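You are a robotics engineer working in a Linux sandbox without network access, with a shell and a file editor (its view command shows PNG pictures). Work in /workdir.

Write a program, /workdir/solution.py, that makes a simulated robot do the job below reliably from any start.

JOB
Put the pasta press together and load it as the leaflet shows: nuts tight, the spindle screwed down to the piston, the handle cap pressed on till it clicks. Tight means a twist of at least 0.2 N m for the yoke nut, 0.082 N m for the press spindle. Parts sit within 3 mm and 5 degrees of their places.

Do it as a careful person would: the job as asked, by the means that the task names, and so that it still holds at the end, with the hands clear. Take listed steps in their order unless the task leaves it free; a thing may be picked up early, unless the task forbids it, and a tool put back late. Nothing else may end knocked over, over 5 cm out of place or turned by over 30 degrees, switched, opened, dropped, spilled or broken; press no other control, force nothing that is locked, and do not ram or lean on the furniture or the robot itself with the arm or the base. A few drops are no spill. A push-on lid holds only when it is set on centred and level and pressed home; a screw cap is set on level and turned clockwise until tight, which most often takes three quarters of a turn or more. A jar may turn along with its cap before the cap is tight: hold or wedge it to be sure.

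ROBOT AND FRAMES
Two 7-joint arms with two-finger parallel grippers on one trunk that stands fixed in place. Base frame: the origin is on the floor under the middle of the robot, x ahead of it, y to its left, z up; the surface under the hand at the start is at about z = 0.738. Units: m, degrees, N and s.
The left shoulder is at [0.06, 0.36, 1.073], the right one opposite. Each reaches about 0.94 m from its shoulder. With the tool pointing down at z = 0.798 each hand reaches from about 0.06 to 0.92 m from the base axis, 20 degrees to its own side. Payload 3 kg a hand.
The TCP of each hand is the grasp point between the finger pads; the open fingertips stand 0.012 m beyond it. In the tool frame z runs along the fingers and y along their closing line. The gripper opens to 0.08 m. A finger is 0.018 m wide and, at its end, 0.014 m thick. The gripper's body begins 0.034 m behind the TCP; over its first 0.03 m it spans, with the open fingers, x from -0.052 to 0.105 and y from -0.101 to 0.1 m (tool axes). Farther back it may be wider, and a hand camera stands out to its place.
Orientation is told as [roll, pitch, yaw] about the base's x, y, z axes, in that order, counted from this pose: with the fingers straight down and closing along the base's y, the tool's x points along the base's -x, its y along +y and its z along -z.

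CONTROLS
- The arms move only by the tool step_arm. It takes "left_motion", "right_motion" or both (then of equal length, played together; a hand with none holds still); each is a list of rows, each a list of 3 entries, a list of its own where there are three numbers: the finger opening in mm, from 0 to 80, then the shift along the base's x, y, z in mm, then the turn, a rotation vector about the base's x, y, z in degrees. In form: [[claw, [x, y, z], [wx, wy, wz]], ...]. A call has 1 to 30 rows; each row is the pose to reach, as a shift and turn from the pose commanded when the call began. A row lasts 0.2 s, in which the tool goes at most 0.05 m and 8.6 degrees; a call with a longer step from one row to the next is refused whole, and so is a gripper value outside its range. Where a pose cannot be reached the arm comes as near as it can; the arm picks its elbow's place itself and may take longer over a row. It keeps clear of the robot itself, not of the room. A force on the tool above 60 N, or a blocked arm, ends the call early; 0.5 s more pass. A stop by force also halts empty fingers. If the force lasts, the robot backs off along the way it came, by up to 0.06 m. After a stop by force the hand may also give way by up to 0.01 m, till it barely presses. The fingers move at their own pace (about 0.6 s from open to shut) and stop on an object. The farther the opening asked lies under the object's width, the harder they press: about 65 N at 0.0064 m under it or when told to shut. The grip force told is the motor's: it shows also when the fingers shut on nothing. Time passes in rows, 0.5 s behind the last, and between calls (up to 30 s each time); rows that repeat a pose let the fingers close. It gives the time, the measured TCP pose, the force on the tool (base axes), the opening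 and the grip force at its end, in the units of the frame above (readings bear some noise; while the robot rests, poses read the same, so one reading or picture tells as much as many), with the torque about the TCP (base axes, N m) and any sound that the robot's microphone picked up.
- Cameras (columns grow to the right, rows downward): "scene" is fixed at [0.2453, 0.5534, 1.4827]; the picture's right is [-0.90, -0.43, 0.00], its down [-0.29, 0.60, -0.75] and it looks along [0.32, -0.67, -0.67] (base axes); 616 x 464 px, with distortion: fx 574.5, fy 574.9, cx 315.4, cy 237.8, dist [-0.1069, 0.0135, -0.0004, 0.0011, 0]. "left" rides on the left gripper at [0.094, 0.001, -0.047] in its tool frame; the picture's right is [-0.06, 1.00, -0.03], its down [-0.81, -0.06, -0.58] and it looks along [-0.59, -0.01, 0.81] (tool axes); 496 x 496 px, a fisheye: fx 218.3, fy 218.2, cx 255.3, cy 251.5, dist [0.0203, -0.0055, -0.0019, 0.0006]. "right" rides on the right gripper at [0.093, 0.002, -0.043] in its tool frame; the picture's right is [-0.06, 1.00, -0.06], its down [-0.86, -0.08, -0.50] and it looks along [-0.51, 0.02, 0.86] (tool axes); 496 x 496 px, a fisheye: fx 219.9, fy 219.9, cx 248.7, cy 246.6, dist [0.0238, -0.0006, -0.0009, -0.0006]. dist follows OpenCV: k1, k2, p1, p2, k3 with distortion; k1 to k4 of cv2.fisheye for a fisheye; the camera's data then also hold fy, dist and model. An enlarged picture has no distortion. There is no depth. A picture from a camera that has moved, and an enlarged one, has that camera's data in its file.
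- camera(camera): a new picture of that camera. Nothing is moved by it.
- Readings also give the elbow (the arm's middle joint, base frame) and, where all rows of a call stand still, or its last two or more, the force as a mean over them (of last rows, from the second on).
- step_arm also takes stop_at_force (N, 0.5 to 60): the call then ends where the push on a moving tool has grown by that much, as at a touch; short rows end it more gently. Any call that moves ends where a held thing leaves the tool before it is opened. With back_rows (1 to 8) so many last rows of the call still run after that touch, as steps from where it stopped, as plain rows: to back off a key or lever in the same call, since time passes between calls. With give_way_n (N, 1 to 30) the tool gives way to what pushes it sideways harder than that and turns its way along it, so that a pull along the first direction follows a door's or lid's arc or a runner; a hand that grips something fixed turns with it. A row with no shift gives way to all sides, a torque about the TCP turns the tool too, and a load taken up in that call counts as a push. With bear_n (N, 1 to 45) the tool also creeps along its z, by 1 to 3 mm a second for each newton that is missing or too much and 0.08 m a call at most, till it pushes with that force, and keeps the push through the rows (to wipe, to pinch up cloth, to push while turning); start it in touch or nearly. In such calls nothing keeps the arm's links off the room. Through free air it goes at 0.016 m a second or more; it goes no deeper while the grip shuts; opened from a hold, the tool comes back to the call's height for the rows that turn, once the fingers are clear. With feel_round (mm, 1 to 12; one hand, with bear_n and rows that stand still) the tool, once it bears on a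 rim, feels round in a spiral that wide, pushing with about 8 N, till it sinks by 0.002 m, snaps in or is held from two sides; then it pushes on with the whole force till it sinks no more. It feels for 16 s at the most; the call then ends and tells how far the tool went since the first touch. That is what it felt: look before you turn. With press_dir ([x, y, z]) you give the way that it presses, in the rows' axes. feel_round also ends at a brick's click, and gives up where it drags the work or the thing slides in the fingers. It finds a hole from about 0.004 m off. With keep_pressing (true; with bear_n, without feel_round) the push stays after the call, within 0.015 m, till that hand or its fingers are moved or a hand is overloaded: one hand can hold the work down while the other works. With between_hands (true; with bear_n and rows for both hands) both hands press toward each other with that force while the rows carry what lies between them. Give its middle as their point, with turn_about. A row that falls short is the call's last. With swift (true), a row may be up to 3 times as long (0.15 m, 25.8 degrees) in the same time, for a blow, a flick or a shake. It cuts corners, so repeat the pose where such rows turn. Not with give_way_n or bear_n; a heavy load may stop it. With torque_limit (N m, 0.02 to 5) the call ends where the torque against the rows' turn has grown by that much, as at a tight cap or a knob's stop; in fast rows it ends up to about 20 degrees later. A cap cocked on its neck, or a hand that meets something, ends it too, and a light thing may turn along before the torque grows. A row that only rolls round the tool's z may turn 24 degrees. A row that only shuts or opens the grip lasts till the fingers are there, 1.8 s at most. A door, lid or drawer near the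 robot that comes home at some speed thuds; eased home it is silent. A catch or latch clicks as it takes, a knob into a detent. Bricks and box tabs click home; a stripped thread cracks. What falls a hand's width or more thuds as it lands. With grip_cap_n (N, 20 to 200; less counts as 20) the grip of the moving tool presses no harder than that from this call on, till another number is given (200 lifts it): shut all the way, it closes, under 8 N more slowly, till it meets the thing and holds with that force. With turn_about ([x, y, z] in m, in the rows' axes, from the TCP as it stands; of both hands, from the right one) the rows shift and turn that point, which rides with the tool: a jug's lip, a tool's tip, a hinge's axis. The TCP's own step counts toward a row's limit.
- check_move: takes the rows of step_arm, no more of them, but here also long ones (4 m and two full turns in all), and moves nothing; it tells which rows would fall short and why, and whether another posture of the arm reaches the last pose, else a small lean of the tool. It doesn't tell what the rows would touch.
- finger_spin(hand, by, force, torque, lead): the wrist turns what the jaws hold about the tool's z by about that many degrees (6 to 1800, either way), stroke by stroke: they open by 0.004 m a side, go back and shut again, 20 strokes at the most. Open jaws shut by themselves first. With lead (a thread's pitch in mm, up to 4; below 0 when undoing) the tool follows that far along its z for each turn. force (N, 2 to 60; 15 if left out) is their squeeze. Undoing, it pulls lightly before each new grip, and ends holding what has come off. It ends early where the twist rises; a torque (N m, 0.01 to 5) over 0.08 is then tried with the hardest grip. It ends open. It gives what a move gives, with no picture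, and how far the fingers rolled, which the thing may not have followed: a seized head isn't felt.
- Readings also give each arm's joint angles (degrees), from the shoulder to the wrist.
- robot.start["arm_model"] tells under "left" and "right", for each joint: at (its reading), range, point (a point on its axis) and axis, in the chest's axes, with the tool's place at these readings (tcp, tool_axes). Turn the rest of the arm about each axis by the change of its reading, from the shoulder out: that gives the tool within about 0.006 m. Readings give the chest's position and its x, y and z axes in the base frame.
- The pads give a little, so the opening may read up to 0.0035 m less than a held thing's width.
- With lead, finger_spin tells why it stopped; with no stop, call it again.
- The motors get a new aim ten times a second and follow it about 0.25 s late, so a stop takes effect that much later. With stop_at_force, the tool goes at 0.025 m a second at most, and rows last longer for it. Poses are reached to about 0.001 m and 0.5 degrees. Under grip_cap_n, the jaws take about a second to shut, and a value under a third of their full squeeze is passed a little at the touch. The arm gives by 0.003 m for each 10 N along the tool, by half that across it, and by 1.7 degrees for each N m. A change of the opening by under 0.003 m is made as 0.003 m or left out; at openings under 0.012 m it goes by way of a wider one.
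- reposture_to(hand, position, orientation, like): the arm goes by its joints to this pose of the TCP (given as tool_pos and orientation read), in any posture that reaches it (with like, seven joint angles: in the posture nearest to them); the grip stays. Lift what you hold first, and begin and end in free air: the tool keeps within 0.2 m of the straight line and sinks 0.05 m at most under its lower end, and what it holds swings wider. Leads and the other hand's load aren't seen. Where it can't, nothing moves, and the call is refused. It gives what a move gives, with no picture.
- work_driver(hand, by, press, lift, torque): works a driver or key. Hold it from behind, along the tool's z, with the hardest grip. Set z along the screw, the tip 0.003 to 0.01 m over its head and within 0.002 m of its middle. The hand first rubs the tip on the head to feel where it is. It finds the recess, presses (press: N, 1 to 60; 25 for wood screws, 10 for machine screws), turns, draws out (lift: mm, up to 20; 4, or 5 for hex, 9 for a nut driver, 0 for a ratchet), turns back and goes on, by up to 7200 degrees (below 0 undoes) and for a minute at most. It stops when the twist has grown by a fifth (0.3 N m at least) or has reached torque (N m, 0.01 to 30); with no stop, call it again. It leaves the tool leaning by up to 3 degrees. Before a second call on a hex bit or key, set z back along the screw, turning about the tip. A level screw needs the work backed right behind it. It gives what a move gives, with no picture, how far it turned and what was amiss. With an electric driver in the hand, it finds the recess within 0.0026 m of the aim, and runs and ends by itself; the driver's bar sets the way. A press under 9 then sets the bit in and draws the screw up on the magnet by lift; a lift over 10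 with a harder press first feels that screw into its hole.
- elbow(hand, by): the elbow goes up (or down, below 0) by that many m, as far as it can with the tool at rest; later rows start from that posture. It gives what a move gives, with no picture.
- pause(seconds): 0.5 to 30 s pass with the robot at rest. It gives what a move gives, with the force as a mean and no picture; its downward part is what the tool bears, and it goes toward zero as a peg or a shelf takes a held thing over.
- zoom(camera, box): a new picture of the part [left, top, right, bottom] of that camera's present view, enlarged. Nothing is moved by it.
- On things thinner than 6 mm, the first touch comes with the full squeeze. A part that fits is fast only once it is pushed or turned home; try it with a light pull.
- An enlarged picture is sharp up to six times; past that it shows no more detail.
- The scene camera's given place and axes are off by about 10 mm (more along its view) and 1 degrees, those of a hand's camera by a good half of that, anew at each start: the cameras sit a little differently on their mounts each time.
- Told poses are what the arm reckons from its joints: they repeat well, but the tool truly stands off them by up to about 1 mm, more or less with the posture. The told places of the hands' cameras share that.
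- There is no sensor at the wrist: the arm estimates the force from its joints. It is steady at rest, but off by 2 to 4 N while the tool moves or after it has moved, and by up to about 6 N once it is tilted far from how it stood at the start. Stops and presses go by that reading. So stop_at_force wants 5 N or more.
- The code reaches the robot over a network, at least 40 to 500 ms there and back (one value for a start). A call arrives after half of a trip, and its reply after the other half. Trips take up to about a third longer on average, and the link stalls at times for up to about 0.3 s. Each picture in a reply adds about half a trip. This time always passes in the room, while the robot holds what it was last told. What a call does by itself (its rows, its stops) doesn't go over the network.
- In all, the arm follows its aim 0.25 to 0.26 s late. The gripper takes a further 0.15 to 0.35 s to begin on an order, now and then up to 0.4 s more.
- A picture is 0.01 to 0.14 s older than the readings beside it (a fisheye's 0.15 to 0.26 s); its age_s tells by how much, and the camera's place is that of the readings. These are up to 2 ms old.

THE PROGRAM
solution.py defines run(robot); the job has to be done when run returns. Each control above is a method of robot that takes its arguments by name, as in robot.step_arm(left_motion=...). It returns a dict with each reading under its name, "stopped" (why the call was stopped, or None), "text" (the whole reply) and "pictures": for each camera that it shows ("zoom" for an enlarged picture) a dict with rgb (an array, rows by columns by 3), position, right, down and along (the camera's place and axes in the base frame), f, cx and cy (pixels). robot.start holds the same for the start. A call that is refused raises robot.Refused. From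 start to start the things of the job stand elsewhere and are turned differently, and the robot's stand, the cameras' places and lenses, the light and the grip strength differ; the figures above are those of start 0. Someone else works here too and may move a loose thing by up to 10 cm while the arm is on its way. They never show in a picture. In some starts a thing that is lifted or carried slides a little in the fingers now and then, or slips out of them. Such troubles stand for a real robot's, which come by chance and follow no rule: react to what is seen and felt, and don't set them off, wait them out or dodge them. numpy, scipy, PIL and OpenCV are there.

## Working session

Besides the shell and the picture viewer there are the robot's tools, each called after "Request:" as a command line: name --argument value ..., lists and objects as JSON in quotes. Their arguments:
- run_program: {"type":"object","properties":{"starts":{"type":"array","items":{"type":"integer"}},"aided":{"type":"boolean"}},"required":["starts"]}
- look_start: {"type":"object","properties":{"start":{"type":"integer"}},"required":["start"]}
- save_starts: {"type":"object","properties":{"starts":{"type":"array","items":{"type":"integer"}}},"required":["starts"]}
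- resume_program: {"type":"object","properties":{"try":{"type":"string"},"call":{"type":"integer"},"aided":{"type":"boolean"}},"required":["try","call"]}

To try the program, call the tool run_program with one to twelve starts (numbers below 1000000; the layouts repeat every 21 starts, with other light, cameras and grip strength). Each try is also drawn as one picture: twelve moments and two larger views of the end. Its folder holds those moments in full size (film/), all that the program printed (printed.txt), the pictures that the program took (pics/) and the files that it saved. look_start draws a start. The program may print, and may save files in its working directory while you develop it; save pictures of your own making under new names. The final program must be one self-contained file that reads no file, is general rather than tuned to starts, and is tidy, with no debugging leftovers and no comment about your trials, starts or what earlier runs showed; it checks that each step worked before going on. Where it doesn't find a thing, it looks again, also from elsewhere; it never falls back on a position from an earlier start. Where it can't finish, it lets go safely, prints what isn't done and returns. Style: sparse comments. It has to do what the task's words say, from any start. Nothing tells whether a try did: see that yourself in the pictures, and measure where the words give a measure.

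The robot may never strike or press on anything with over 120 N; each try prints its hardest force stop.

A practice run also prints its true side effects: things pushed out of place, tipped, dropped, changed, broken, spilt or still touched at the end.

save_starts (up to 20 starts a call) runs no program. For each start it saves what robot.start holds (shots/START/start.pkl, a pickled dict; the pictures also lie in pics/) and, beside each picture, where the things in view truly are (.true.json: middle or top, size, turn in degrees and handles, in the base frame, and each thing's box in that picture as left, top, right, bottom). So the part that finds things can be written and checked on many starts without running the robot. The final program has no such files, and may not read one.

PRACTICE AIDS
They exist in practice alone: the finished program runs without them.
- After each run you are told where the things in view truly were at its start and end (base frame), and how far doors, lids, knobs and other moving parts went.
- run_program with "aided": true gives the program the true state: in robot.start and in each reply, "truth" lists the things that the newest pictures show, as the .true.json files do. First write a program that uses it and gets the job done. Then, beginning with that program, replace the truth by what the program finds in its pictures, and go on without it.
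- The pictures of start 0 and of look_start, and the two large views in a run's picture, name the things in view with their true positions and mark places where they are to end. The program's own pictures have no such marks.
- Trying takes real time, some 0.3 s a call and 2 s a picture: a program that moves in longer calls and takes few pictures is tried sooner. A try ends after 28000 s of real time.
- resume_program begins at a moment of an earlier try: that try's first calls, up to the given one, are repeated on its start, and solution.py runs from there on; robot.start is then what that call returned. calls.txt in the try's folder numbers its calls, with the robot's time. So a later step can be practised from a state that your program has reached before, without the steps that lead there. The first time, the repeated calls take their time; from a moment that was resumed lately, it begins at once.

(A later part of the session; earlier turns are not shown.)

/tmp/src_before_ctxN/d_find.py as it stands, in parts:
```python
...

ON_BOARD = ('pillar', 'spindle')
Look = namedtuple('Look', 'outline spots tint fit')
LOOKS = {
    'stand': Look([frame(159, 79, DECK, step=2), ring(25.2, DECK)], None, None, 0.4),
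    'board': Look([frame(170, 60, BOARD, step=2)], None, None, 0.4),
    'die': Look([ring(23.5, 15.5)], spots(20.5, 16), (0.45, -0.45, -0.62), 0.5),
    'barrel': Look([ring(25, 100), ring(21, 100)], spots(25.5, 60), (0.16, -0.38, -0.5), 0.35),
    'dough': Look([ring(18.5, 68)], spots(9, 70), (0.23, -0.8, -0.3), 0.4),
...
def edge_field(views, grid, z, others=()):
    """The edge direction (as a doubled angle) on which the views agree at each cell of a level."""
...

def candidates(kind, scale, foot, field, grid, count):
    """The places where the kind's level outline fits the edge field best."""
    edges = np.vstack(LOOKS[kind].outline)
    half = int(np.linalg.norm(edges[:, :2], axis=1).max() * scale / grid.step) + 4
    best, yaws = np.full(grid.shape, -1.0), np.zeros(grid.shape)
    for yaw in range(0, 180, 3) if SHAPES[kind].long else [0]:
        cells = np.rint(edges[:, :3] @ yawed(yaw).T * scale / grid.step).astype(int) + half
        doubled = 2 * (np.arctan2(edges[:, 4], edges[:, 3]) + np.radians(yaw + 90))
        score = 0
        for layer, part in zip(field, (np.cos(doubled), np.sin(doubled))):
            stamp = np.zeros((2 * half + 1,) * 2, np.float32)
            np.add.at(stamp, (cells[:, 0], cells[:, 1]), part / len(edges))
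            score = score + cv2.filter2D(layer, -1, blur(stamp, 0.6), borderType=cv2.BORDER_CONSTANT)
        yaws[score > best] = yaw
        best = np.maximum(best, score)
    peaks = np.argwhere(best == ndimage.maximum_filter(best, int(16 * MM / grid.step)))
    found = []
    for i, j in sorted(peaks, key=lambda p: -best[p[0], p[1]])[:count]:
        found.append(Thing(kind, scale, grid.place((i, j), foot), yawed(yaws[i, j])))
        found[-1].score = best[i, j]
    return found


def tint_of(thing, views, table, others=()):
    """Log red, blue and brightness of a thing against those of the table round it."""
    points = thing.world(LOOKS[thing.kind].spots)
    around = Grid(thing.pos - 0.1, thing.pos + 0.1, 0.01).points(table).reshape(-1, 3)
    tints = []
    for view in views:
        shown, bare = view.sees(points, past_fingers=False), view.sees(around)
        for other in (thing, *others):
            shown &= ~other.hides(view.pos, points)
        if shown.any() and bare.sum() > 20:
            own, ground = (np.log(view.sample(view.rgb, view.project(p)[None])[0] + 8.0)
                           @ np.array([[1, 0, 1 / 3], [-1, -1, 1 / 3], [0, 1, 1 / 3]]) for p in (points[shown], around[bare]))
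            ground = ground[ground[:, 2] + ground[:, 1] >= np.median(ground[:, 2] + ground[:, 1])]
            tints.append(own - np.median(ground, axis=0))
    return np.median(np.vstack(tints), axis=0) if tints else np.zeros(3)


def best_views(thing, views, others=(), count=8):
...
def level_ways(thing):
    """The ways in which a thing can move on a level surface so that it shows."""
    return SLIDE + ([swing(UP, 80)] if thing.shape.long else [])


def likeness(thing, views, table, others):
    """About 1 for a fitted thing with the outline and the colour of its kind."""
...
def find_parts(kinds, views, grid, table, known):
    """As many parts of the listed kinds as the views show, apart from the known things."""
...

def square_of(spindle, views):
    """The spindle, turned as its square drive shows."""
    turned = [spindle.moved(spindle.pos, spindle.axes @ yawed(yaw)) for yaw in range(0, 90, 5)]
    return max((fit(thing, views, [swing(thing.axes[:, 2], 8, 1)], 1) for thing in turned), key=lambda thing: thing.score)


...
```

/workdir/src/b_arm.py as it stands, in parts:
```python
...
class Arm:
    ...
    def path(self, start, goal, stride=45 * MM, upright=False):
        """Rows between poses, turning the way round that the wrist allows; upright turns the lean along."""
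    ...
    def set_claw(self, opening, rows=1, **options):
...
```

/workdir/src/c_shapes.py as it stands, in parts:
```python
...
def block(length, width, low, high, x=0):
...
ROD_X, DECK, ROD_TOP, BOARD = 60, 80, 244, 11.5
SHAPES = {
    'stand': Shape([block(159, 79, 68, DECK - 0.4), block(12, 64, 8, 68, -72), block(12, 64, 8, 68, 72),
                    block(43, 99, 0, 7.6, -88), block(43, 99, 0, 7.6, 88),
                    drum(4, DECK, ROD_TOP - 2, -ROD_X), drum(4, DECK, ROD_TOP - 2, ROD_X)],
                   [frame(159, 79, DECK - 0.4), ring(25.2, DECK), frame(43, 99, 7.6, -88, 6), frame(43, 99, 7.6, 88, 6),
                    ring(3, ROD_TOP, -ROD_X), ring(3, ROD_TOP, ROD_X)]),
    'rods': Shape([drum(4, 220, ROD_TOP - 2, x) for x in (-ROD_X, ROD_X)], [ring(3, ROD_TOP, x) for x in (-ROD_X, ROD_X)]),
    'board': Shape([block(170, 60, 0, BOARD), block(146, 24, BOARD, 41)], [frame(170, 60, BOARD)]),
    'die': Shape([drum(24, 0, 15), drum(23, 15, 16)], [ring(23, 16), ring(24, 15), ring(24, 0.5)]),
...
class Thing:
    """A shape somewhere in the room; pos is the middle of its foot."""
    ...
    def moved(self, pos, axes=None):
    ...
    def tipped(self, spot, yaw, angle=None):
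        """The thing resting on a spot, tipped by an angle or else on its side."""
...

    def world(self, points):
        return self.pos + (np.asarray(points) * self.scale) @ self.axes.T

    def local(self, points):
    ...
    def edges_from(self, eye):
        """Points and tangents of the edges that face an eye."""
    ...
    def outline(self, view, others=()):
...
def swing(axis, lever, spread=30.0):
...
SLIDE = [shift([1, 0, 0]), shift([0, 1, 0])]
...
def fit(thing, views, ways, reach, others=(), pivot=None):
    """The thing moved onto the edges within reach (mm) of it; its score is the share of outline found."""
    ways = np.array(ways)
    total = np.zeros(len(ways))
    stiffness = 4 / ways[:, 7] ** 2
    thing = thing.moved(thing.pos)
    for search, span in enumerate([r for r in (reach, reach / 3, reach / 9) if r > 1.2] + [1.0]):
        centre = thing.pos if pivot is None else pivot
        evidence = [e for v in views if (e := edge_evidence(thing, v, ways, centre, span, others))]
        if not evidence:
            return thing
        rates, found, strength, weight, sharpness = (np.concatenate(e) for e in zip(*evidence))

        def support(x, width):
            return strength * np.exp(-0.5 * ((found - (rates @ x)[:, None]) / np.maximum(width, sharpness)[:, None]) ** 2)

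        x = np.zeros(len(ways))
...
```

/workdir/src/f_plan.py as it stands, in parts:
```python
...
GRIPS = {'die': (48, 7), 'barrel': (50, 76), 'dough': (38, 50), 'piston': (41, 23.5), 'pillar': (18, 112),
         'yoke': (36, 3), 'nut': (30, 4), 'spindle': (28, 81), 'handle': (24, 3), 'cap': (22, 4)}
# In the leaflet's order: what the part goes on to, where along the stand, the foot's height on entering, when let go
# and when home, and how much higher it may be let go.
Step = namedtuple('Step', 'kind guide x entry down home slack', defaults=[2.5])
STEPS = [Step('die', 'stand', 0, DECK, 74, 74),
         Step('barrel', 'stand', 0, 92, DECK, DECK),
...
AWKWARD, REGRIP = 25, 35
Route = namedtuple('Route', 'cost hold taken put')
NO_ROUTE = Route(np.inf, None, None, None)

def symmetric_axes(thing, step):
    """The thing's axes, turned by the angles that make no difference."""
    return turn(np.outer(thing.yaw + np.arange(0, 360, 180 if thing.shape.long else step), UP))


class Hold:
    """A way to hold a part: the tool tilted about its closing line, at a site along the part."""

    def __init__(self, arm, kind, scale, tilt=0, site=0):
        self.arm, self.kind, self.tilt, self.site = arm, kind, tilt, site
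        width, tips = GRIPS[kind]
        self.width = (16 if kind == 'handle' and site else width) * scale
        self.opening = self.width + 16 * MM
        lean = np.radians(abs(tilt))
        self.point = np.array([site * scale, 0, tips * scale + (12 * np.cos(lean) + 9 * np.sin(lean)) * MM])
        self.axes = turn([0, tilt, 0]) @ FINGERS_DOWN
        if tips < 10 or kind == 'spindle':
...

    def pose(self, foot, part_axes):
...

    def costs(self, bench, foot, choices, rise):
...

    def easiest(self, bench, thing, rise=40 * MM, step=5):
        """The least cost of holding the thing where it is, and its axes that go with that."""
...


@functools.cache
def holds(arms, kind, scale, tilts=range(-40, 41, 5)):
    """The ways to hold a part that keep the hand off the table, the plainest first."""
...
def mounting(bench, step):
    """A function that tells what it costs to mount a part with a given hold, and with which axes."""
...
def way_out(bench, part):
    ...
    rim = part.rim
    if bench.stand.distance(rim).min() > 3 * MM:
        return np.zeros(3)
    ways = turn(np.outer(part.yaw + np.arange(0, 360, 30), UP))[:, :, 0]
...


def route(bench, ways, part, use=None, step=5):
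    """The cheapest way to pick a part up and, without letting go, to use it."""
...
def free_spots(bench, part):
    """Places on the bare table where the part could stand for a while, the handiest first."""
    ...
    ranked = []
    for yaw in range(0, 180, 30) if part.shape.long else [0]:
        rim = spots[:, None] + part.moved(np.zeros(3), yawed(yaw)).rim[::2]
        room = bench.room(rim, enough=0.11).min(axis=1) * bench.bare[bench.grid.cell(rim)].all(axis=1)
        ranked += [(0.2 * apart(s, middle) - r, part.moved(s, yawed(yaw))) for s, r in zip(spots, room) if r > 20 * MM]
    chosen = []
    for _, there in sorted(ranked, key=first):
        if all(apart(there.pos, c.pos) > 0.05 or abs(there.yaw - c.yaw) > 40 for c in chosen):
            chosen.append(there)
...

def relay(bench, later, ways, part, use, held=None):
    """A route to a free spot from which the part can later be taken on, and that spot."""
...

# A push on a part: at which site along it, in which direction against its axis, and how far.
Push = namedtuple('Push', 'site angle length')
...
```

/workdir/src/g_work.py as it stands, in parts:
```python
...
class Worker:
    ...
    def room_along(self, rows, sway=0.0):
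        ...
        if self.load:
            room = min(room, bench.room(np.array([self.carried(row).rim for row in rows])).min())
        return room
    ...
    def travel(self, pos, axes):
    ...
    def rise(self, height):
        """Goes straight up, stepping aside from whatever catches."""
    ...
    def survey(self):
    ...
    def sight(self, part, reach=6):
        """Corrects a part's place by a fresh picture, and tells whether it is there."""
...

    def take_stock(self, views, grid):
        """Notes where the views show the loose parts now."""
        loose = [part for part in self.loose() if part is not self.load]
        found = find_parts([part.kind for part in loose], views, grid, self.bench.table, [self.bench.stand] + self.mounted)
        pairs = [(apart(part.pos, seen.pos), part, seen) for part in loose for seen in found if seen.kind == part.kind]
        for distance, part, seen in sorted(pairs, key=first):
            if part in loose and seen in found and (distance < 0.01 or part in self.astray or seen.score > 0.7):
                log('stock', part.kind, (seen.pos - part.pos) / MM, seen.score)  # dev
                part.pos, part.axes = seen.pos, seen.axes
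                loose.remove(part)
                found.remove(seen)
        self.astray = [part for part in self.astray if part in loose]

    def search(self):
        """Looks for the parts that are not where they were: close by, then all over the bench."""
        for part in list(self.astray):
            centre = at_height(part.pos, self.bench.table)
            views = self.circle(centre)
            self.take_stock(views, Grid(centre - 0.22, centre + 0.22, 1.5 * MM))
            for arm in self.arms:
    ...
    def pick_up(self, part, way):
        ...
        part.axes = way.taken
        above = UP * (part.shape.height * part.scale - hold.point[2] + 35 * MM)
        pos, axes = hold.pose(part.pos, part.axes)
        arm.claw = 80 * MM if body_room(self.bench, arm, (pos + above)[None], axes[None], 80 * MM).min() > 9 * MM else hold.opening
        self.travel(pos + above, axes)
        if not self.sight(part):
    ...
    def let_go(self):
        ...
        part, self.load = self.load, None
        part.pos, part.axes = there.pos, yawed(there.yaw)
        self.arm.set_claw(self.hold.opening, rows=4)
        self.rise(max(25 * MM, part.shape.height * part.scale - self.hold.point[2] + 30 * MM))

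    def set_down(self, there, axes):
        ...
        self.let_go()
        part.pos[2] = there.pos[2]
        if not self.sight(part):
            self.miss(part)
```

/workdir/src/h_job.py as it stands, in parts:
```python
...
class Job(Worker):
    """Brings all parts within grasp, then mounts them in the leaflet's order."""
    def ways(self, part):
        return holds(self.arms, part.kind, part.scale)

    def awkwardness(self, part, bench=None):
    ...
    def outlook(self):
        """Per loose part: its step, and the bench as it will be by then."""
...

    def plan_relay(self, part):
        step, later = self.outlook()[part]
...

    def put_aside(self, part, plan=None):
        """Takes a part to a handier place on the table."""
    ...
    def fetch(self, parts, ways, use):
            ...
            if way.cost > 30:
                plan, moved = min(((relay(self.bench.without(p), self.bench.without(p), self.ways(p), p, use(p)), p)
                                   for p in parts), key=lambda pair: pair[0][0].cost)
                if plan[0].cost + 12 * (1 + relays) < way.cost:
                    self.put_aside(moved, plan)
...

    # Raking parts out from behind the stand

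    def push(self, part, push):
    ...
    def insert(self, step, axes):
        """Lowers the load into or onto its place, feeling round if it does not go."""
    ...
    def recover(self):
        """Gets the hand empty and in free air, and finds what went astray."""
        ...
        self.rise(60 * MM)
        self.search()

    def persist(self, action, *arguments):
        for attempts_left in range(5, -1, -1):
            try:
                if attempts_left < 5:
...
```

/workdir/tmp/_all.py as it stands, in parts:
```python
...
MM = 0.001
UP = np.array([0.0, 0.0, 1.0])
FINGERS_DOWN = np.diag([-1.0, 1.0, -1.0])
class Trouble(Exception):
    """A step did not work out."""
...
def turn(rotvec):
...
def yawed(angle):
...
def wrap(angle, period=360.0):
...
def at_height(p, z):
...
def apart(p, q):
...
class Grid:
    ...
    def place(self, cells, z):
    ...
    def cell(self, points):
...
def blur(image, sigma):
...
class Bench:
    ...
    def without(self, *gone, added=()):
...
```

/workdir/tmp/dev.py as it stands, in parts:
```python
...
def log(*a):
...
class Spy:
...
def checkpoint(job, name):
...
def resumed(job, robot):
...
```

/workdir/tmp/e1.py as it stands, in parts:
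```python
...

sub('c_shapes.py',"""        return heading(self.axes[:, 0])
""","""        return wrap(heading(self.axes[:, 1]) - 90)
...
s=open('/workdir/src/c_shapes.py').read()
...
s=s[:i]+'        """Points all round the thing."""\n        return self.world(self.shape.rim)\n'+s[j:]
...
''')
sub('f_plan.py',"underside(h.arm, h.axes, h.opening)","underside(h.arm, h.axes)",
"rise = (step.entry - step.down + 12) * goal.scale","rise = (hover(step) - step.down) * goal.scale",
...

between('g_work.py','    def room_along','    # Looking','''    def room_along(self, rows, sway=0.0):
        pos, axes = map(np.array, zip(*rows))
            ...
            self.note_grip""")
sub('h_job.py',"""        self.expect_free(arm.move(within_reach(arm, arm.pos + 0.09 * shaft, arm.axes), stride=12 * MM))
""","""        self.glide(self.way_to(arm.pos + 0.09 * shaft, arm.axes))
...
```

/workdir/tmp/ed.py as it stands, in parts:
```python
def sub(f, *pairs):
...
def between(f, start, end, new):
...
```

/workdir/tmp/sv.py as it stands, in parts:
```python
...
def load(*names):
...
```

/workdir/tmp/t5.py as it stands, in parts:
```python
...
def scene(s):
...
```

View /workdir/tmp/a.png

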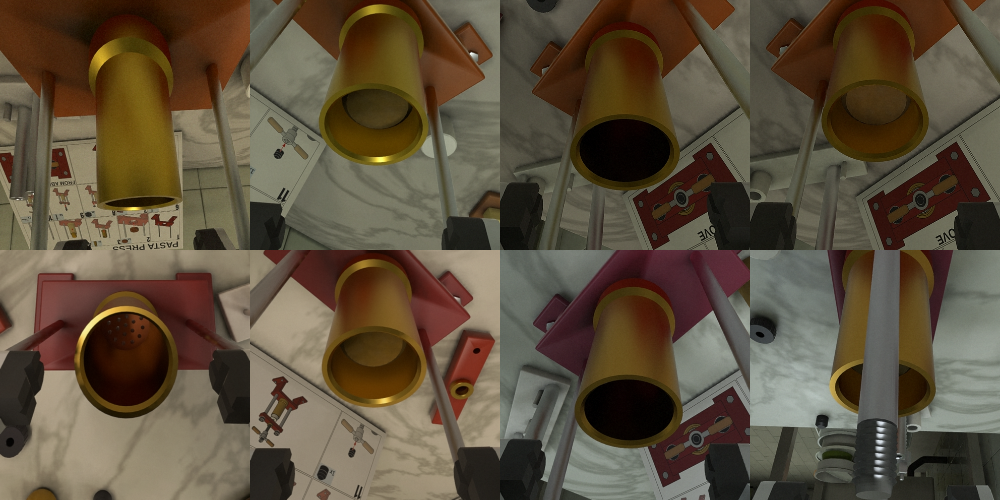

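```bash
cd /workdir && cat > tmp/e2.py <<'E'
import sys; sys.path.insert(0,'/workdir/tmp')
from ed import *
between('d_find.py','def candidates(','def tint_of','''def candidates(kind, scale, foot, field, grid, count, lying=False):
    """The places where the kind's level outline fits the edge field best."""
    edges, angles = np.vstack(LOOKS[kind].outline), range(0, 180, 3) if SHAPES[kind].long else [0]
    if lying:
        edges = np.hstack(Thing(kind, 1, np.zeros(3)).tipped(np.zeros(3), 0).edges_from(1e4 * UP))
        edges, angles = edges[np.abs(edges[:, 5]) < 0.5], range(0, 360 if kind in ONE_WAY_UP else 180, 4)
    half = int(np.linalg.norm(edges[:, :2], axis=1).max() * scale / grid.step) + 4
    best, yaws = np.full(grid.shape, -1.0), np.zeros(grid.shape)
    for yaw in angles:
        cells = np.rint(edges[:, :3] @ yawed(yaw).T * scale / grid.step).astype(int) + half
        doubled = 2 * (np.arctan2(edges[:, 4], edges[:, 3]) + np.radians(yaw + 90))
        score = 0
        for layer, part in zip(field, (np.cos(doubled), np.sin(doubled))):
            stamp = np.zeros((2 * half + 1,) * 2, np.float32)
            np.add.at(stamp, (cells[:, 0], cells[:, 1]), part / len(edges))
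            score = score + cv2.filter2D(layer, -1, blur(stamp, 1.1 if lying else 0.6), borderType=cv2.BORDER_CONSTANT)
        yaws[score > best] = yaw
        best = np.maximum(best, score)
    peaks = np.argwhere((best == ndimage.maximum_filter(best, int(16 * MM / grid.step))) & (best > 0.01))
    found = []
    for i, j in sorted(peaks, key=lambda p: -best[p[0], p[1]])[:count]:
        thing = Thing(kind, scale, grid.place((i, j), foot), yawed(yaws[i, j]))
        found.append(thing.tipped(thing.pos, thing.yaw) if lying else thing)
        found[-1].score = best[i, j]
    return found


''')
sub('d_find.py',"ON_BOARD = ('pillar', 'spindle')\n","ON_BOARD = ('pillar', 'spindle')\nONE_WAY_UP = ('die', 'barrel', 'spindle', 'cap')\n",
"""    points = thing.world(LOOKS[thing.kind].spots)
""","""    flank = [s.middle + (s.half + 0.3) * (-0.8, y, z) for s in thing.shape.solids for y in (-0.6, 0.6) for z in (-0.5, 0.5)]
    points = thing.world(flank if thing.lying else LOOKS[thing.kind].spots)
""",
"    return SLIDE + ([swing(UP, 80)] if thing.shape.long else [])","    return SLIDE + [swing(UP, thing.reach / thing.scale)] * bool(thing.shape.long or thing.lying)",
"def square_of(",'''def find_fallen(part, views, grid, bench):
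    """The likeliest place of a part that is gone: upright or on its side, on the table, the board or the stand."""
    scale, best = part.scale, part.moved(part.pos)
    for base, foot in ((None, 0), (bench.board, BOARD), (bench.stand, DECK)):
        level = grid.points(bench.table + (foot + 6) * scale)
        free = bench.without(board=False).room(level, beneath=False, enough=5 * MM) > 4.5 * MM
        if base:
            free &= base.distance(level) < part.reach
        for lying in {False, not part.shape.long} if free.any() else ():
            height = foot + (part.shape.radius if lying else LOOKS[part.kind].outline[0][0, 2])
            field = edge_field(views, grid, bench.table + height * scale, [bench.stand]) * free
            for thing in candidates(part.kind, scale, bench.table + foot * scale, field, grid, 8, lying):
                showing = best_views(thing, views, [bench.stand])
                ways = level_ways(thing) + [swing(thing.axes[:, 1], thing.reach / scale, 1.5)] * bool(base and lying)
                thing = fit(thing, showing, ways, 5, bench.things, thing.middle)
                thing.score = likeness(thing, showing, bench.table, bench.things) * (0.9 if base else 1)
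                log('  fallen?', part.kind, foot, lying, thing.middle * 1e3, thing.yaw, thing.score) if thing.score > 0.35 else 0  # dev
                if len(showing) > 1 and free[grid.cell(thing.middle)] and thing.score > best.score:
                    best = thing
    return best


def square_of(''')
sub('c_shapes.py',"        centre = thing.pos if pivot is None else pivot\n","        centre = pivot if pivot is not None else thing.middle if thing.lying else thing.pos\n")
sub('d_find.py',"bench.things, thing.middle)","bench.things)","bench.without(board=False).room","bench.room")
sub('c_shapes.py',"block(146, 24, BOARD, 41)","block(146, 24, BOARD, 41)")

sub('f_plan.py',"""'cap': (22, 4)}
""","""'cap': (22, 4)}
# Per kind that can lie on its side: how far from the foot it is gripped then, and at what lean it drops upright.
SIDE_GRIPS = {'die': (8, 35), 'barrel': (84, 0), 'dough': (54, 0), 'piston': (23, 18), 'pillar': (104, 0),
              'nut': (8, 35), 'spindle': (89, 0), 'cap': (8, 25)}
""")
between('f_plan.py','def symmetric_axes','class Hold','''def symmetric_axes(thing, step):
    """The thing's axes, turned by the angles that make no difference."""
    return turn(np.outer(np.arange(0, 360, 360 if thing.lying else 180 if thing.shape.long else step), UP)) @ thing.axes


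''')
sub('f_plan.py',"""@functools.cache
def holds(""",'''class SideHold(Hold):
    """A way to hold a part that lies on its side: the tool tilted from its top end, the camera either way."""

    def __init__(self, arm, kind, scale, tilt, yaw):
        super().__init__(arm, kind, scale)
        self.axes = turn([0, -tilt, 0]) @ yawed(yaw) @ FINGERS_DOWN
        tips = np.abs(self.axes[0]) @ (9, 0, 12) * MM
        self.point = np.array([min(0, self.width / 2 - tips - 2.5 * MM), 0, SIDE_GRIPS[kind][0] * scale])
        if kind != 'pillar':
            self.point -= 4 * MM * self.axes[:, 2]
        self.cost = abs(tilt - 55) / 10


@functools.cache
def side_holds(arms, kind, scale):
    return [SideHold(arm, kind, scale, tilt, yaw) for arm in arms for tilt in range(34, 91, 7) for yaw in (0, 180)]


@functools.cache
def holds(''',
"""    if bench.stand.distance(rim).min() > 3 * MM:
""","""    if bench.stand.distance(rim).min() > 3 * MM or bench.stand.local(part.middle)[2] > DECK:
""",
"""    for yaw in range(0, 180, 30) if part.shape.long else [0]:
        rim = spots[:, None] + part.moved(np.zeros(3), yawed(yaw)).rim[::2]
        room = bench.room(rim, enough=0.11).min(axis=1) * bench.bare[bench.grid.cell(rim)].all(axis=1)
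        ranked += [(0.2 * apart(s, middle) - r, part.moved(s, yawed(yaw))) for s, r in zip(spots, room) if r > 20 * MM]
""","""    for yaw in range(0, 360 if part.lying else 180 if part.shape.long else 1, 30):
        model = part.tipped(np.zeros(3), yaw, None if part.lying else 0)
        rim = spots[:, None] + model.rim[::2]
        room = bench.room(rim, enough=0.11).min(axis=1) * bench.bare[bench.grid.cell(rim)].all(axis=1)
        ranked += [(0.2 * apart(s, middle) - r, model.moved(s + model.pos)) for s, r in zip(spots, room) if r > 20 * MM]
""",
"if all(apart(there.pos, c.pos) > 0.05 or abs(there.yaw - c.yaw) > 40 for c in chosen):","if all(apart(there.middle, c.middle) > 0.05 or abs(wrap(there.yaw - c.yaw)) > 40 for c in chosen):")
between('f_plan.py','def relay(','# A push on a part','''def picks_of(bench, ways, part):
    return sorted((way for hold in ways if (way := route(bench, [hold], part)).cost < np.inf), key=first)


def relay(bench, picks, spots, onward):
    """The cheapest route to one of the spots, with what it costs to go on from there, and that spot."""
    best = (np.inf, NO_ROUTE, None)
    for rank, there in enumerate(itertools.islice(spots, 40) if picks else ()):
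        if picks[0].cost + rank / 2 + 8 >= best[0]:
            break
        more = onward(there) + rank / 2
        for pick in picks:
            if pick.cost + more < best[0]:
                cost, put = pick.hold.easiest(bench, there)
                best = min(best, (pick.cost + cost + more, pick._replace(cost=pick.cost + cost + more, put=put), there), key=first)
    return best[1:]


def plan_righting(bench, arms, part, picks):
    """A route that stands a lying part up on a free spot, or first lays it down the right way round for that."""
    spots = [part.tipped(spot.pos, 0, SIDE_GRIPS[part.kind][1])
             for spot in itertools.islice(free_spots(bench, part.moved(part.pos, np.eye(3))), 12)]
    plan = relay(bench, picks, spots, lambda there: 0)
    if plan[0].cost < 45 or not spots:
        return plan
    stand_up = functools.cache(lambda hold: (min(hold.easiest(bench, spot, step=15)[0] for spot in spots), None))
    ways = side_holds(arms, part.kind, part.scale)
    detour = relay(bench, picks, free_spots(bench, part), lambda there: 20 + route(bench, ways, there, stand_up).cost)
    return min(plan, detour, key=lambda choice: choice[0].cost)


''')

sub('h_job.py',"""        return holds(self.arms, part.kind, part.scale)
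""","""        return (side_holds if part.lying else holds)(self.arms, part.kind, part.scale)
""")
between('h_job.py','    def plan_relay','    def put_aside','''    def plan_relay(self, part, use=None):
        """A route that takes a part to a free spot, from which it can be used now or else mounted in its turn."""
        bench = later = self.bench.without(part)
        picks = [Route(0, self.grip, None, None)] if part is self.load else picks_of(bench, self.ways(part), part)
        if part.lying:
            return plan_righting(bench, self.arms, part, picks)
        if not use:
            step, later = self.outlook()[part]
            use = mounting(later, step)
        return relay(bench, picks[:4], free_spots(bench, part), lambda there: route(later, self.ways(part), there, use, 15).cost)

''')
sub('h_job.py',"""                plan, moved = min(((relay(self.bench.without(p), self.bench.without(p), self.ways(p), p, use(p)), p)
                                   for p in parts), key=lambda pair: pair[0][0].cost)
""","""                plan, moved = min(((self.plan_relay(p, use(p)), p) for p in parts), key=lambda pair: pair[0][0].cost)
""",
"    # Raking parts out from behind the stand\n",'''    def stand_up(self, part):
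        """Gets a part that lies on its side back on its foot, clearing its neighbours away if need be."""
        for _ in range(6):
            plan = self.plan_relay(part)
            if part.kind not in ONE_WAY_UP:
                part.reverse()
                if (other := self.plan_relay(part))[0].cost < plan[0].cost:
                    plan = other
                else:
                    part.reverse()
            log('RIGHTING', part.kind, plan[0].cost, plan[1] and plan[1].lying)  # dev
            near = [p for p in self.loose() if not p.lying and p.distance(part.rim).min() < 0.1 and self.awkwardness(p) < AWKWARD]
            if plan[0].cost > 70 and near:
                self.put_aside(min(near, key=lambda p: p.distance(part.rim + 30 * MM * UP).min()))
            else:
                self.put_aside(part, plan)
            if not part.lying:
                return

    # Raking parts out from behind the stand
''',
"""        self.search()

""","""        self.search()
        while lying := [part for part in self.loose() if part.lying]:
            self.stand_up(min(lying, key=self.awkwardness))

""")
sub('h_job.py',"""            if not part.lying:
                return

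""","""            if not part.lying:
                return
        raise Trouble(f'the {part.kind} cannot be stood up')

""")
sub('c_shapes.py',"""    def world(self, points):""",'''    def reverse(self):
        """Lets the other end count as the foot."""
        self.pos, self.axes = self.world([0, 0, self.shape.height]), self.axes * (1, -1, -1)

    def world(self, points):''')

between('g_work.py','    def take_stock','    def search','''    def take_stock(self, views, grid):
        """Notes where the views show the loose parts now."""
        loose = [part for part in self.loose() if part is not self.load and not part.lying]
        found = find_parts([part.kind for part in loose], views, grid, self.bench.table, [self.bench.stand] + self.mounted)
        pairs = [(apart(part.pos, seen.pos), part, seen) for part in loose for seen in found if seen.kind == part.kind]
        for distance, part, seen in sorted(pairs, key=lambda pair: pair[0] if pair[1] not in self.astray else 0.02):
            if part in loose and seen in found and (distance < 0.01 or seen.score > 0.7):
                log('stock', part.kind, (seen.pos - part.pos) / MM, seen.score)  # dev
                part.pos, part.axes = seen.pos, seen.axes
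                loose.remove(part)
                found.remove(seen)
        for part in list(self.astray):
            seen = find_fallen(part, views, grid, self.bench.without(self.load, *self.astray))
            log('FOUND', part.kind, seen.lying, seen.middle * 1e3, seen.yaw, seen.score)  # dev
            if seen.score > 0.5:
                part.pos, part.axes = seen.pos, seen.axes
                self.astray.remove(part)

''')
sub('g_work.py',"centre = at_height(part.pos, self.bench.table)","centre = at_height(part.middle, self.bench.table)",
"""        above = UP * (part.shape.height * part.scale - hold.point[2] + 35 * MM)
        pos, axes = hold.pose(part.pos, part.axes)
""","""        pos, axes = hold.pose(part.pos, part.axes)
        above = UP * (part.rim[:, 2].max() - pos[2] + 35 * MM)
""",
"""        part.pos, part.axes = there.pos, yawed(there.yaw)
        self.arm.set_claw(self.hold.opening, rows=4)
        self.rise(max(25 * MM, part.shape.height * part.scale - self.hold.point[2] + 30 * MM))
""","""        part.pos, part.axes = there.pos, there.axes if there.lying else yawed(there.yaw)
        self.arm.set_claw(self.hold.opening, rows=4)
        self.rise(max(25 * MM, part.rim[:, 2].max() - self.arm.pos[2] + 30 * MM))
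""",
"""        part.pos[2] = there.pos[2]
        if not self.sight(part):""","""        part.pos[2] = there.pos[2] if part.lying else self.bench.table
        if not self.sight(part, reach=9):""")
E
python tmp/e2.py && tmp/build
cat > tmp/x6.py <<'E'
def topple(job, kind):
    parts = [p for p in job.loose(kind) if job.awkwardness(p) < AWKWARD]
    if not parts: return None
    part = min(parts, key=job.awkwardness); bench = job.bench.without(part)
    way = route(bench, job.ways(part), part); job.pick_up(part, way)
    spot = next(free_spots(bench, part)).pos; arm = job.arm
    angle = {'pillar': 25, 'spindle': 25, 'barrel': 55, 'dough': 50, 'piston': 68}.get(kind, 80)
    best = None
    for lift in (0.004, 0.015, 0.025, 0.035, 0.05, 0.07):
        for yaw in range(0, 360, 10):
            t = part.tipped(spot + lift * UP, yaw, angle)
            c = job.grip.costs(bench, t.pos, t.axes[None], 0.04)[0] + lift * 300
            if best is None or c < best[0]: best = c, t
    log('TOPPLE', kind, best[0])
    if best[0] == np.inf: job.put_aside(part); return None
    t = best[1]; job.travel(*job.grip.pose(t.pos, t.axes))
    job.load = None; arm.set_claw(job.hold.opening, rows=3); job.rise(0.08)
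    part.pos = at_height(t.middle, job.bench.table); job.astray.append(part)
    return part
def run(robot):
    robot = Spy(robot); job = resumed(Job(robot), robot)
    if not job.bench: job.survey()
    for kind in KINDS:
        try:
            if not job.astray and not topple(job, kind): continue
            checkpoint(job, kind)
            job.recover()
            log('STOOD', kind)
        except (Trouble, robot.Refused):
            log('TROUBLE', _tb.format_exc().strip().split('\n')[-1]); checkpoint(job, f'trouble{robot.n}')
            try:
                if job.load: job.recover()
            except (Trouble, robot.Refused): log('TROUBLE', _tb.format_exc().strip().split('\n')[-1])
            if job.load: return
            job.bench.parts = [p for p in job.bench.parts if p not in job.astray and not p.lying]; job.astray = []; job.rise(0.05)
KINDS = ['pillar', 'piston', 'nut', 'cap', 'barrel', 'spindle', 'dough']
E
cat > tmp/t10.py <<'E'
"""offline righting plans for random lying poses"""
from t7 import *
import t5
G=load(); globals().update(G); t5.__dict__.update(G)
def job(s):
    cv2.setNumThreads(1); G['log']=lambda *a:None; B,arms=scene(s); rng=np.random.default_rng(s); out=[]
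    for kind in ('pillar','spindle','barrel','dough','piston','nut','cap'):
        p=next(q for q in B.parts if q.kind==kind); b=B.without(p); res=[]; t0=time.time()
        while len(res)<5:
            t=p.tipped(at_height(B.stand.pos+[rng.uniform(-.22,.1),rng.uniform(-.3,.3),0],B.table),rng.uniform(0,360))
            if b.room(t.rim).min()<0.004: continue
            cs=[]
            for k in range(1 if kind in ONE_WAY_UP else 2):
                r,th=plan_righting(b,arms,t,picks_of(b,side_holds(arms,kind,t.scale),t)); cs.append((r.cost,th is not None and th.lying)); t.reverse()
            c,ly=min(cs); res.append(f'{c:.0f}'+'L'*int(ly)+(f'({(t.middle-B.stand.pos)[0]*1e3:.0f},{(t.middle-B.stand.pos)[1]*1e3:.0f},r{b.room(t.rim).min()*1e3:.0f})' if c>1e3 else ''))
        out.append(f'{kind} '+' '.join(res)+f' {time.time()-t0:.0f}s')
    return f'{s}: '+' | '.join(out)
if __name__=='__main__':
    for r in Pool(2).imap(job,[int(a) for a in sys.argv[1:]]): print(r,flush=True)
E
cd tmp; export OMP_NUM_THREADS=1 OPENBLAS_NUM_THREADS=1; python t9.py 4 9; python t10.py 1 4 9 12 17 19
```

```text
4 | die:31l40 nut:19r-10>T handle:16l@-45>T (7s)
9 | die:54l>T die:31r40 dough:28r-20 handle:22l@68>T (11s)
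1: pillar 8 6 6 6 5 1s | spindle 8 16 8 19 7 1s | barrel 8 23 9 10 12 1s | dough 11 10 14 inf(89,-25,r20) 12 8s | piston inf(-21,-150,r13) 10 10 12 10 1s | nut inf(-134,-130,r12) 4 inf(72,9,r16) inf(40,254,r12) inf(-155,-88,r5) 1s | cap 45L inf(82,187,r16) inf(-24,-150,r19) 12 inf(96,-56,r35) 4s
4: pillar 8 7 8 inf(-60,274,r4) inf(-186,-65,r7) 1s | spindle inf(-58,-257,r12) inf(-51,123,r14) 8 7 17 0s | barrel 8 35L 9 inf(-99,171,r11) 10 4s | dough 11 9 9 16 8 1s | piston 12 23 inf(-21,-145,r7) 7 35L 8s | nut inf(71,2,r20) inf(4,140,r22) 8 5 34L 7s | cap inf(63,6,r14) 35L 37L 52L 11 10s
9: pillar 9 8 7 7 7 1s | spindle 7 8 inf(-27,175,r20) inf(-37,177,r30) 5 1s | barrel 7 7 9 9 9 1s | dough 10 6 10 8 9 4s | piston 10 8 10 21 9 1s | nut inf(27,-199,r6) 12 6 6 inf(45,-157,r19) 1s | cap 13 37L 8 10 8 4s
12: pillar 11 inf(-163,-90,r8) 9 9 15 1s | spindle 12 inf(-214,267,r14) inf(82,-14,r24) inf(18,270,r1) 15 0s | barrel 26 15 12 9 8 1s | dough 15 12 13 13 13 4s | piston 14 10 inf(-70,297,r8) 10 inf(64,-112,r6) 1s | nut 7 inf(-144,-298,r12) 7 6 inf(-36,289,r24) 1s | cap 16 24 13 inf(-67,-39,r10) 40L 4s
17: pillar 16 26 11 13 12 4s | spindle inf(-147,-250,r10) 27 19 9 inf(69,-37,r7) 0s | barrel inf(8,261,r4) inf(57,271,r8) 22 13 inf(-97,-298,r12) 0s | dough 16 11 12 38L 8 5s | piston inf(33,267,r12) 12 16 inf(-100,-194,r42) 13 4s | nut 15 11 11 inf(74,-66,r11) inf(80,105,r12) 8s | cap inf(-84,164,r17) inf(80,-167,r48) 13 41L inf(-80,80,r25) 4s
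19: pillar 8 12 52L 9 14 4s | spindle 11 11 10 inf(84,62,r8) 9 1s | barrel 36L inf(-59,-245,r7) 7 inf(-145,220,r31) 9 4s | dough 15 13 14 inf(-194,44,r33) 17 9s | piston 15 19 19 inf(-131,69,r41) 13 4s | nut inf(4,-154,r28) inf(-22,-288,r16) inf(84,41,r34) inf(71,161,r32) inf(-21,275,r6) 1s | cap 14 46L inf(70,115,r19) inf(-105,-6,r47) 40L 7sTraceback (most recent call last):
  File "/workdir/tmp/t9.py", line 28, in <module>
    save('a',tile(ims,3))
             ~~~~^^^^^^^
  File "/workdir/tmp/dv.py", line 6, in tile
    H=max(i.shape[0] for i in ims); W=max(i.shape[1] for i in ims)
ValueError: max() iterable argument is empty
```

```bash
cd /workdir && sed -i "s/^    save('a',tile(ims,3))/    if ims: save('a',tile(ims,3))/" tmp/t9.py && tmp/build "" "" tmp/x6.py
```

```text
(no output)
```

Request:
run_program --starts '[1,4,9,17]'

```text
start 1: the program crashed; ended at 429 s after 236 calls; force stops 0; side effects: press nut0 is still touched; picture: runs/037_start1/film.png
truly, at the start (base frame, m): bronze die middle [0.5, -0.269, 0.746], turned -131.0 degrees; press barrel middle [0.912, 0.114, 0.786], turned -143.0 degrees; roll of stiff dough middle [0.674, 0.139, 0.772], turned -152.0 degrees; press piston middle [0.754, 0.023, 0.756], turned 110.0 degrees; press pillar middle [0.737, -0.249, 0.813], turned 84.0 degrees; press pillar middle [0.75, -0.286, 0.813], turned -13.0 degrees; press yoke middle [0.505, -0.129, 0.751], turned -50.0 degrees; press handle middle [0.599, -0.357, 0.746], turned 67.0 degrees; yoke nut middle [0.557, 0.108, 0.746], turned -110.0 degrees; yoke nut middle [0.605, -0.463, 0.746], turned -139.0 degrees; press spindle middle [0.711, -0.332, 0.809], turned -160.0 degrees; handle cap middle [0.521, -0.324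, 0.748], turned -177.0 degrees
truly, at the end (base frame, m): 
Traceback (most recent call last):
  File "solution.py", line 2200, in run
    if not job.astray and not topple(job, kind): continue
                              ~~~~~~^^^^^^^^^^^
  File "solution.py", line 2190, in topple
    if best[0] == np.inf: job.put_aside(part); return None
                          ~~~~~~~~~~~~~^^^^^^
  File "solution.py", line 1776, in put_aside
    way, there = plan or self.plan_relay(part)
                         ~~~~~~~~~~~~~~~^^^^^^
  File "solution.py", line 1770, in plan_relay
    step, later = self.outlook()[part]
                  ~~~~~~~~~~~~^^
  File "solution.py", line 1758, in outlook
    part = min(alike, key=lambda p: self.awkwardness(p, bench)) if len(alike) > 1 else alike[0]
                                                                                       ~~~~~^^^
IndexError: list index out of range

start 4: the program crashed; ended at 907 s after 514 calls; force stops 0; side effects: none; picture: runs/037_start4/film.png
truly, at the start (base frame, m): bronze die middle [0.556, -0.15, 0.745], turned 106.0 degrees; press barrel middle [0.639, -0.226, 0.785], turned 109.0 degrees; roll of stiff dough middle [0.667, 0.124, 0.771], turned -93.0 degrees; press piston middle [0.577, -0.085, 0.756], turned 50.0 degrees; press pillar middle [0.823, -0.198, 0.812], turned -21.0 degrees; press pillar middle [0.836, -0.283, 0.812], turned 77.0 degrees; press yoke middle [0.724, -0.351, 0.75], turned -108.0 degrees; press handle middle [0.818, 0.143, 0.745], turned 1.0 degrees; yoke nut middle [0.469, -0.335, 0.745], turned 102.0 degrees; yoke nut middle [0.878, -0.39, 0.745], turned -128.0 degrees; press spindle middle [0.801, -0.315, 0.808], turned -70.0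 degrees; handle cap middle [0.615, 0.128, 0.747], turned 128.0 degrees
truly, at the end (base frame, m): bronze die middle [0.556, -0.15, 0.745], turned 106.0 degrees; press barrel middle [0.499, -0.3, 0.785], turned 163.0 degrees; roll of stiff dough middle [0.668, 0.125, 0.771], turned -93.0 degrees; press piston middle [0.573, 0.0, 0.757], turned 157.0 degrees; press pillar middle [0.823, -0.198, 0.812], turned -21.0 degrees; press pillar middle [0.441, -0.06, 0.801], turned -122.0 degrees; press yoke middle [0.724, -0.351, 0.75], turned -108.0 degrees; press handle middle [0.818, 0.143, 0.745], turned 1.0 degrees; yoke nut middle [0.584, -0.083, 0.745], turned -99.0 degrees; yoke nut middle [0.878, -0.39, 0.745], turned -128.0 degrees; press spindle middle [0.655, 0.103, 0.749], turned -132.0 degrees; handle cap middle [0.455, 0.061, 0.748], turned -4.0 degrees; sauce pot lid middle [0.65, 0.205, 0.752], turned -99.0 degrees; sauce pot middle [0.624, 0.294, 0.759], turned -144.0 degrees; hard cheese cube middle [0.802, 0.231, 0.757], turned -115.0 degrees; hard cheese cube middle [0.827, 0.279, 0.757], turned -123.0 degrees
Traceback (most recent call last):
  File "solution.py", line 2202, in run
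    job.recover()
    ~~~~~~~~~~~^^
  File "solution.py", line 2064, in recover
    self.stand_up(min(lying, key=self.awkwardness))
    ~~~~~~~~~~~~~^^^^^^^^^^^^^^^^^^^^^^^^^^^^^^^^^^
  File "solution.py", line 1810, in stand_up
    self.put_aside(min(near, key=lambda p: p.distance(part.rim + 30 * MM * UP).min()))
    ~~~~~~~~~~~~~~^^^^^^^^^^^^^^^^^^^^^^^^^^^^^^^^^^^^^^^^^^^^^^^^^^^^^^^^^^^^^^^^^^^^
  File "solution.py", line 1776, in put_aside
    way, there = plan or self.plan_relay(part)
                         ~~~~~~~~~~~~~~~^^^^^^
  File "solution.py", line 1770, in plan_relay
    step, later = self.outlook()[part]
                  ~~~~~~~~~~~~^^
  File "solution.py", line 1758, in outlook
    part = min(alike, key=lambda p: self.awkwardness(p, bench)) if len(alike) > 1 else alike[0]
                                                                                       ~~~~~^^^
IndexError: list index out of range

start 9: the program ran to its end; ended at 1213 s after 657 calls; force stops 0; side effects: press dough was dropped, not set down; picture: runs/037_start9/film.png
truly, at the start (base frame, m): bronze die middle [0.668, 0.237, 0.743], turned -71.0 degrees; press barrel middle [0.726, 0.135, 0.785], turned 119.0 degrees; roll of stiff dough middle [0.726, 0.019, 0.77], turned 125.0 degrees; press piston middle [0.723, 0.26, 0.754], turned 117.0 degrees; press pillar middle [0.756, -0.071, 0.813], turned 55.0 degrees; press pillar middle [0.775, -0.138, 0.813], turned 162.0 degrees; press yoke middle [0.742, 0.391, 0.748], turned 83.0 degrees; press handle middle [0.558, 0.039, 0.743], turned -90.0 degrees; yoke nut middle [0.452, 0.271, 0.743], turned 78.0 degrees; yoke nut middle [0.688, -0.134, 0.743], turned -114.0 degrees; press spindle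 middle [0.798, -0.168, 0.808], turned -150.0 degrees; handle cap middle [0.467, -0.095, 0.745], turned -168.0 degrees; sauce pot lid middle [0.523, 0.465, 0.749], turned -86.0 degrees; sauce pot middle [0.454, 0.523, 0.754], turned -127.0 degrees
truly, at the end (base frame, m):

start 17: the program crashed; ended at 841 s after 432 calls; force stops 0; side effects: press knob is still touched; picture: runs/037_start17/film.png
truly, at the start (base frame, m): bronze die middle [0.485, -0.314, 0.753], turned -31.0 degrees; press barrel middle [0.837, -0.069, 0.795], turned 9.0 degrees; roll of stiff dough middle [0.524, 0.094, 0.78], turned 26.0 degrees; press piston middle [0.545, 0.241, 0.764], turned 76.0 degrees; press pillar middle [0.712, -0.184, 0.822], turned -1.0 degrees; press pillar middle [0.697, -0.227, 0.822], turned -90.0 degrees; press yoke middle [0.774, 0.175, 0.758], turned -151.0 degrees; press handle middle [0.521, -0.184, 0.753], turned -71.0 degrees; yoke nut middle [0.598, 0.119, 0.753], turned -167.0 degrees; yoke nut middle [0.861, -0.287, 0.753], turned 101.0 degrees; press spindle middle [0.708, -0.294, 0.818], turned -83.0 degrees; handle cap middle [0.522, 0.027, 0.755], turned 142.0 degrees; sauce pot lid middle [0.633, 0.345, 0.759], turned -108.0 degrees; hard cheese cube middle [0.732, 0.29, 0.765], turned -95.0 degrees; hard cheese cube middle [0.739, 0.343, 0.765], turned -103.0 degrees; cheese board middle [0.739, 0.343, 0.75], turned -97.0 degrees
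truly, at the end (base frame, m): bronze die middle [0.485, -0.314, 0.753], turned -31.0 degrees; press barrel middle [0.837, -0.069, 0.795], turned 9.0 degrees; roll of stiff dough middle [0.524, 0.094, 0.78], turned 26.0 degrees; press piston middle [0.531, 0.245, 0.765], turned 79.0 degrees; press pillar middle [0.579, -0.01, 0.81], turned -22.0 degrees; press pillar middle [0.697, -0.227, 0.822], turned -90.0 degrees; press yoke middle [0.774, 0.175, 0.758], turned -151.0 degrees; press handle middle [0.521, -0.184, 0.753], turned -71.0 degrees; yoke nut middle [0.614, 0.108, 0.753], turned -173.0 degrees; yoke nut middle [0.861, -0.287, 0.753], turned 101.0 degrees; press spindle middle [0.708, -0.294, 0.818], turned -83.0 degrees; handle cap middle [0.459, -0.009, 0.805], turned -18.0 degrees; peg board middle [0.715, -0.223, 0.766], turned -79.0 degrees; sauce pot lid middle [0.633, 0.345, 0.759], turned -108.0 degrees; hard cheese cube middle [0.732, 0.29, 0.765], turned -95.0 degrees
Traceback (most recent call last):
  File "solution.py", line 2200, in run
    if not job.astray and not topple(job, kind): continue
                              ~~~~~~^^^^^^^^^^^
  File "solution.py", line 2190, in topple
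    if best[0] == np.inf: job.put_aside(part); return None
                          ~~~~~~~~~~~~~^^^^^^
  File "solution.py", line 1776, in put_aside
    way, there = plan or self.plan_relay(part)
                         ~~~~~~~~~~~~~~~^^^^^^
  File "solution.py", line 1770, in plan_relay
    step, later = self.outlook()[part]
                  ~~~~~~~~~~~~^^
  File "solution.py", line 1758, in outlook
    part = min(alike, key=lambda p: self.awkwardness(p, bench)) if len(alike) > 1 else alike[0]
                                                                                       ~~~~~^^^
IndexError: list index out of range
```

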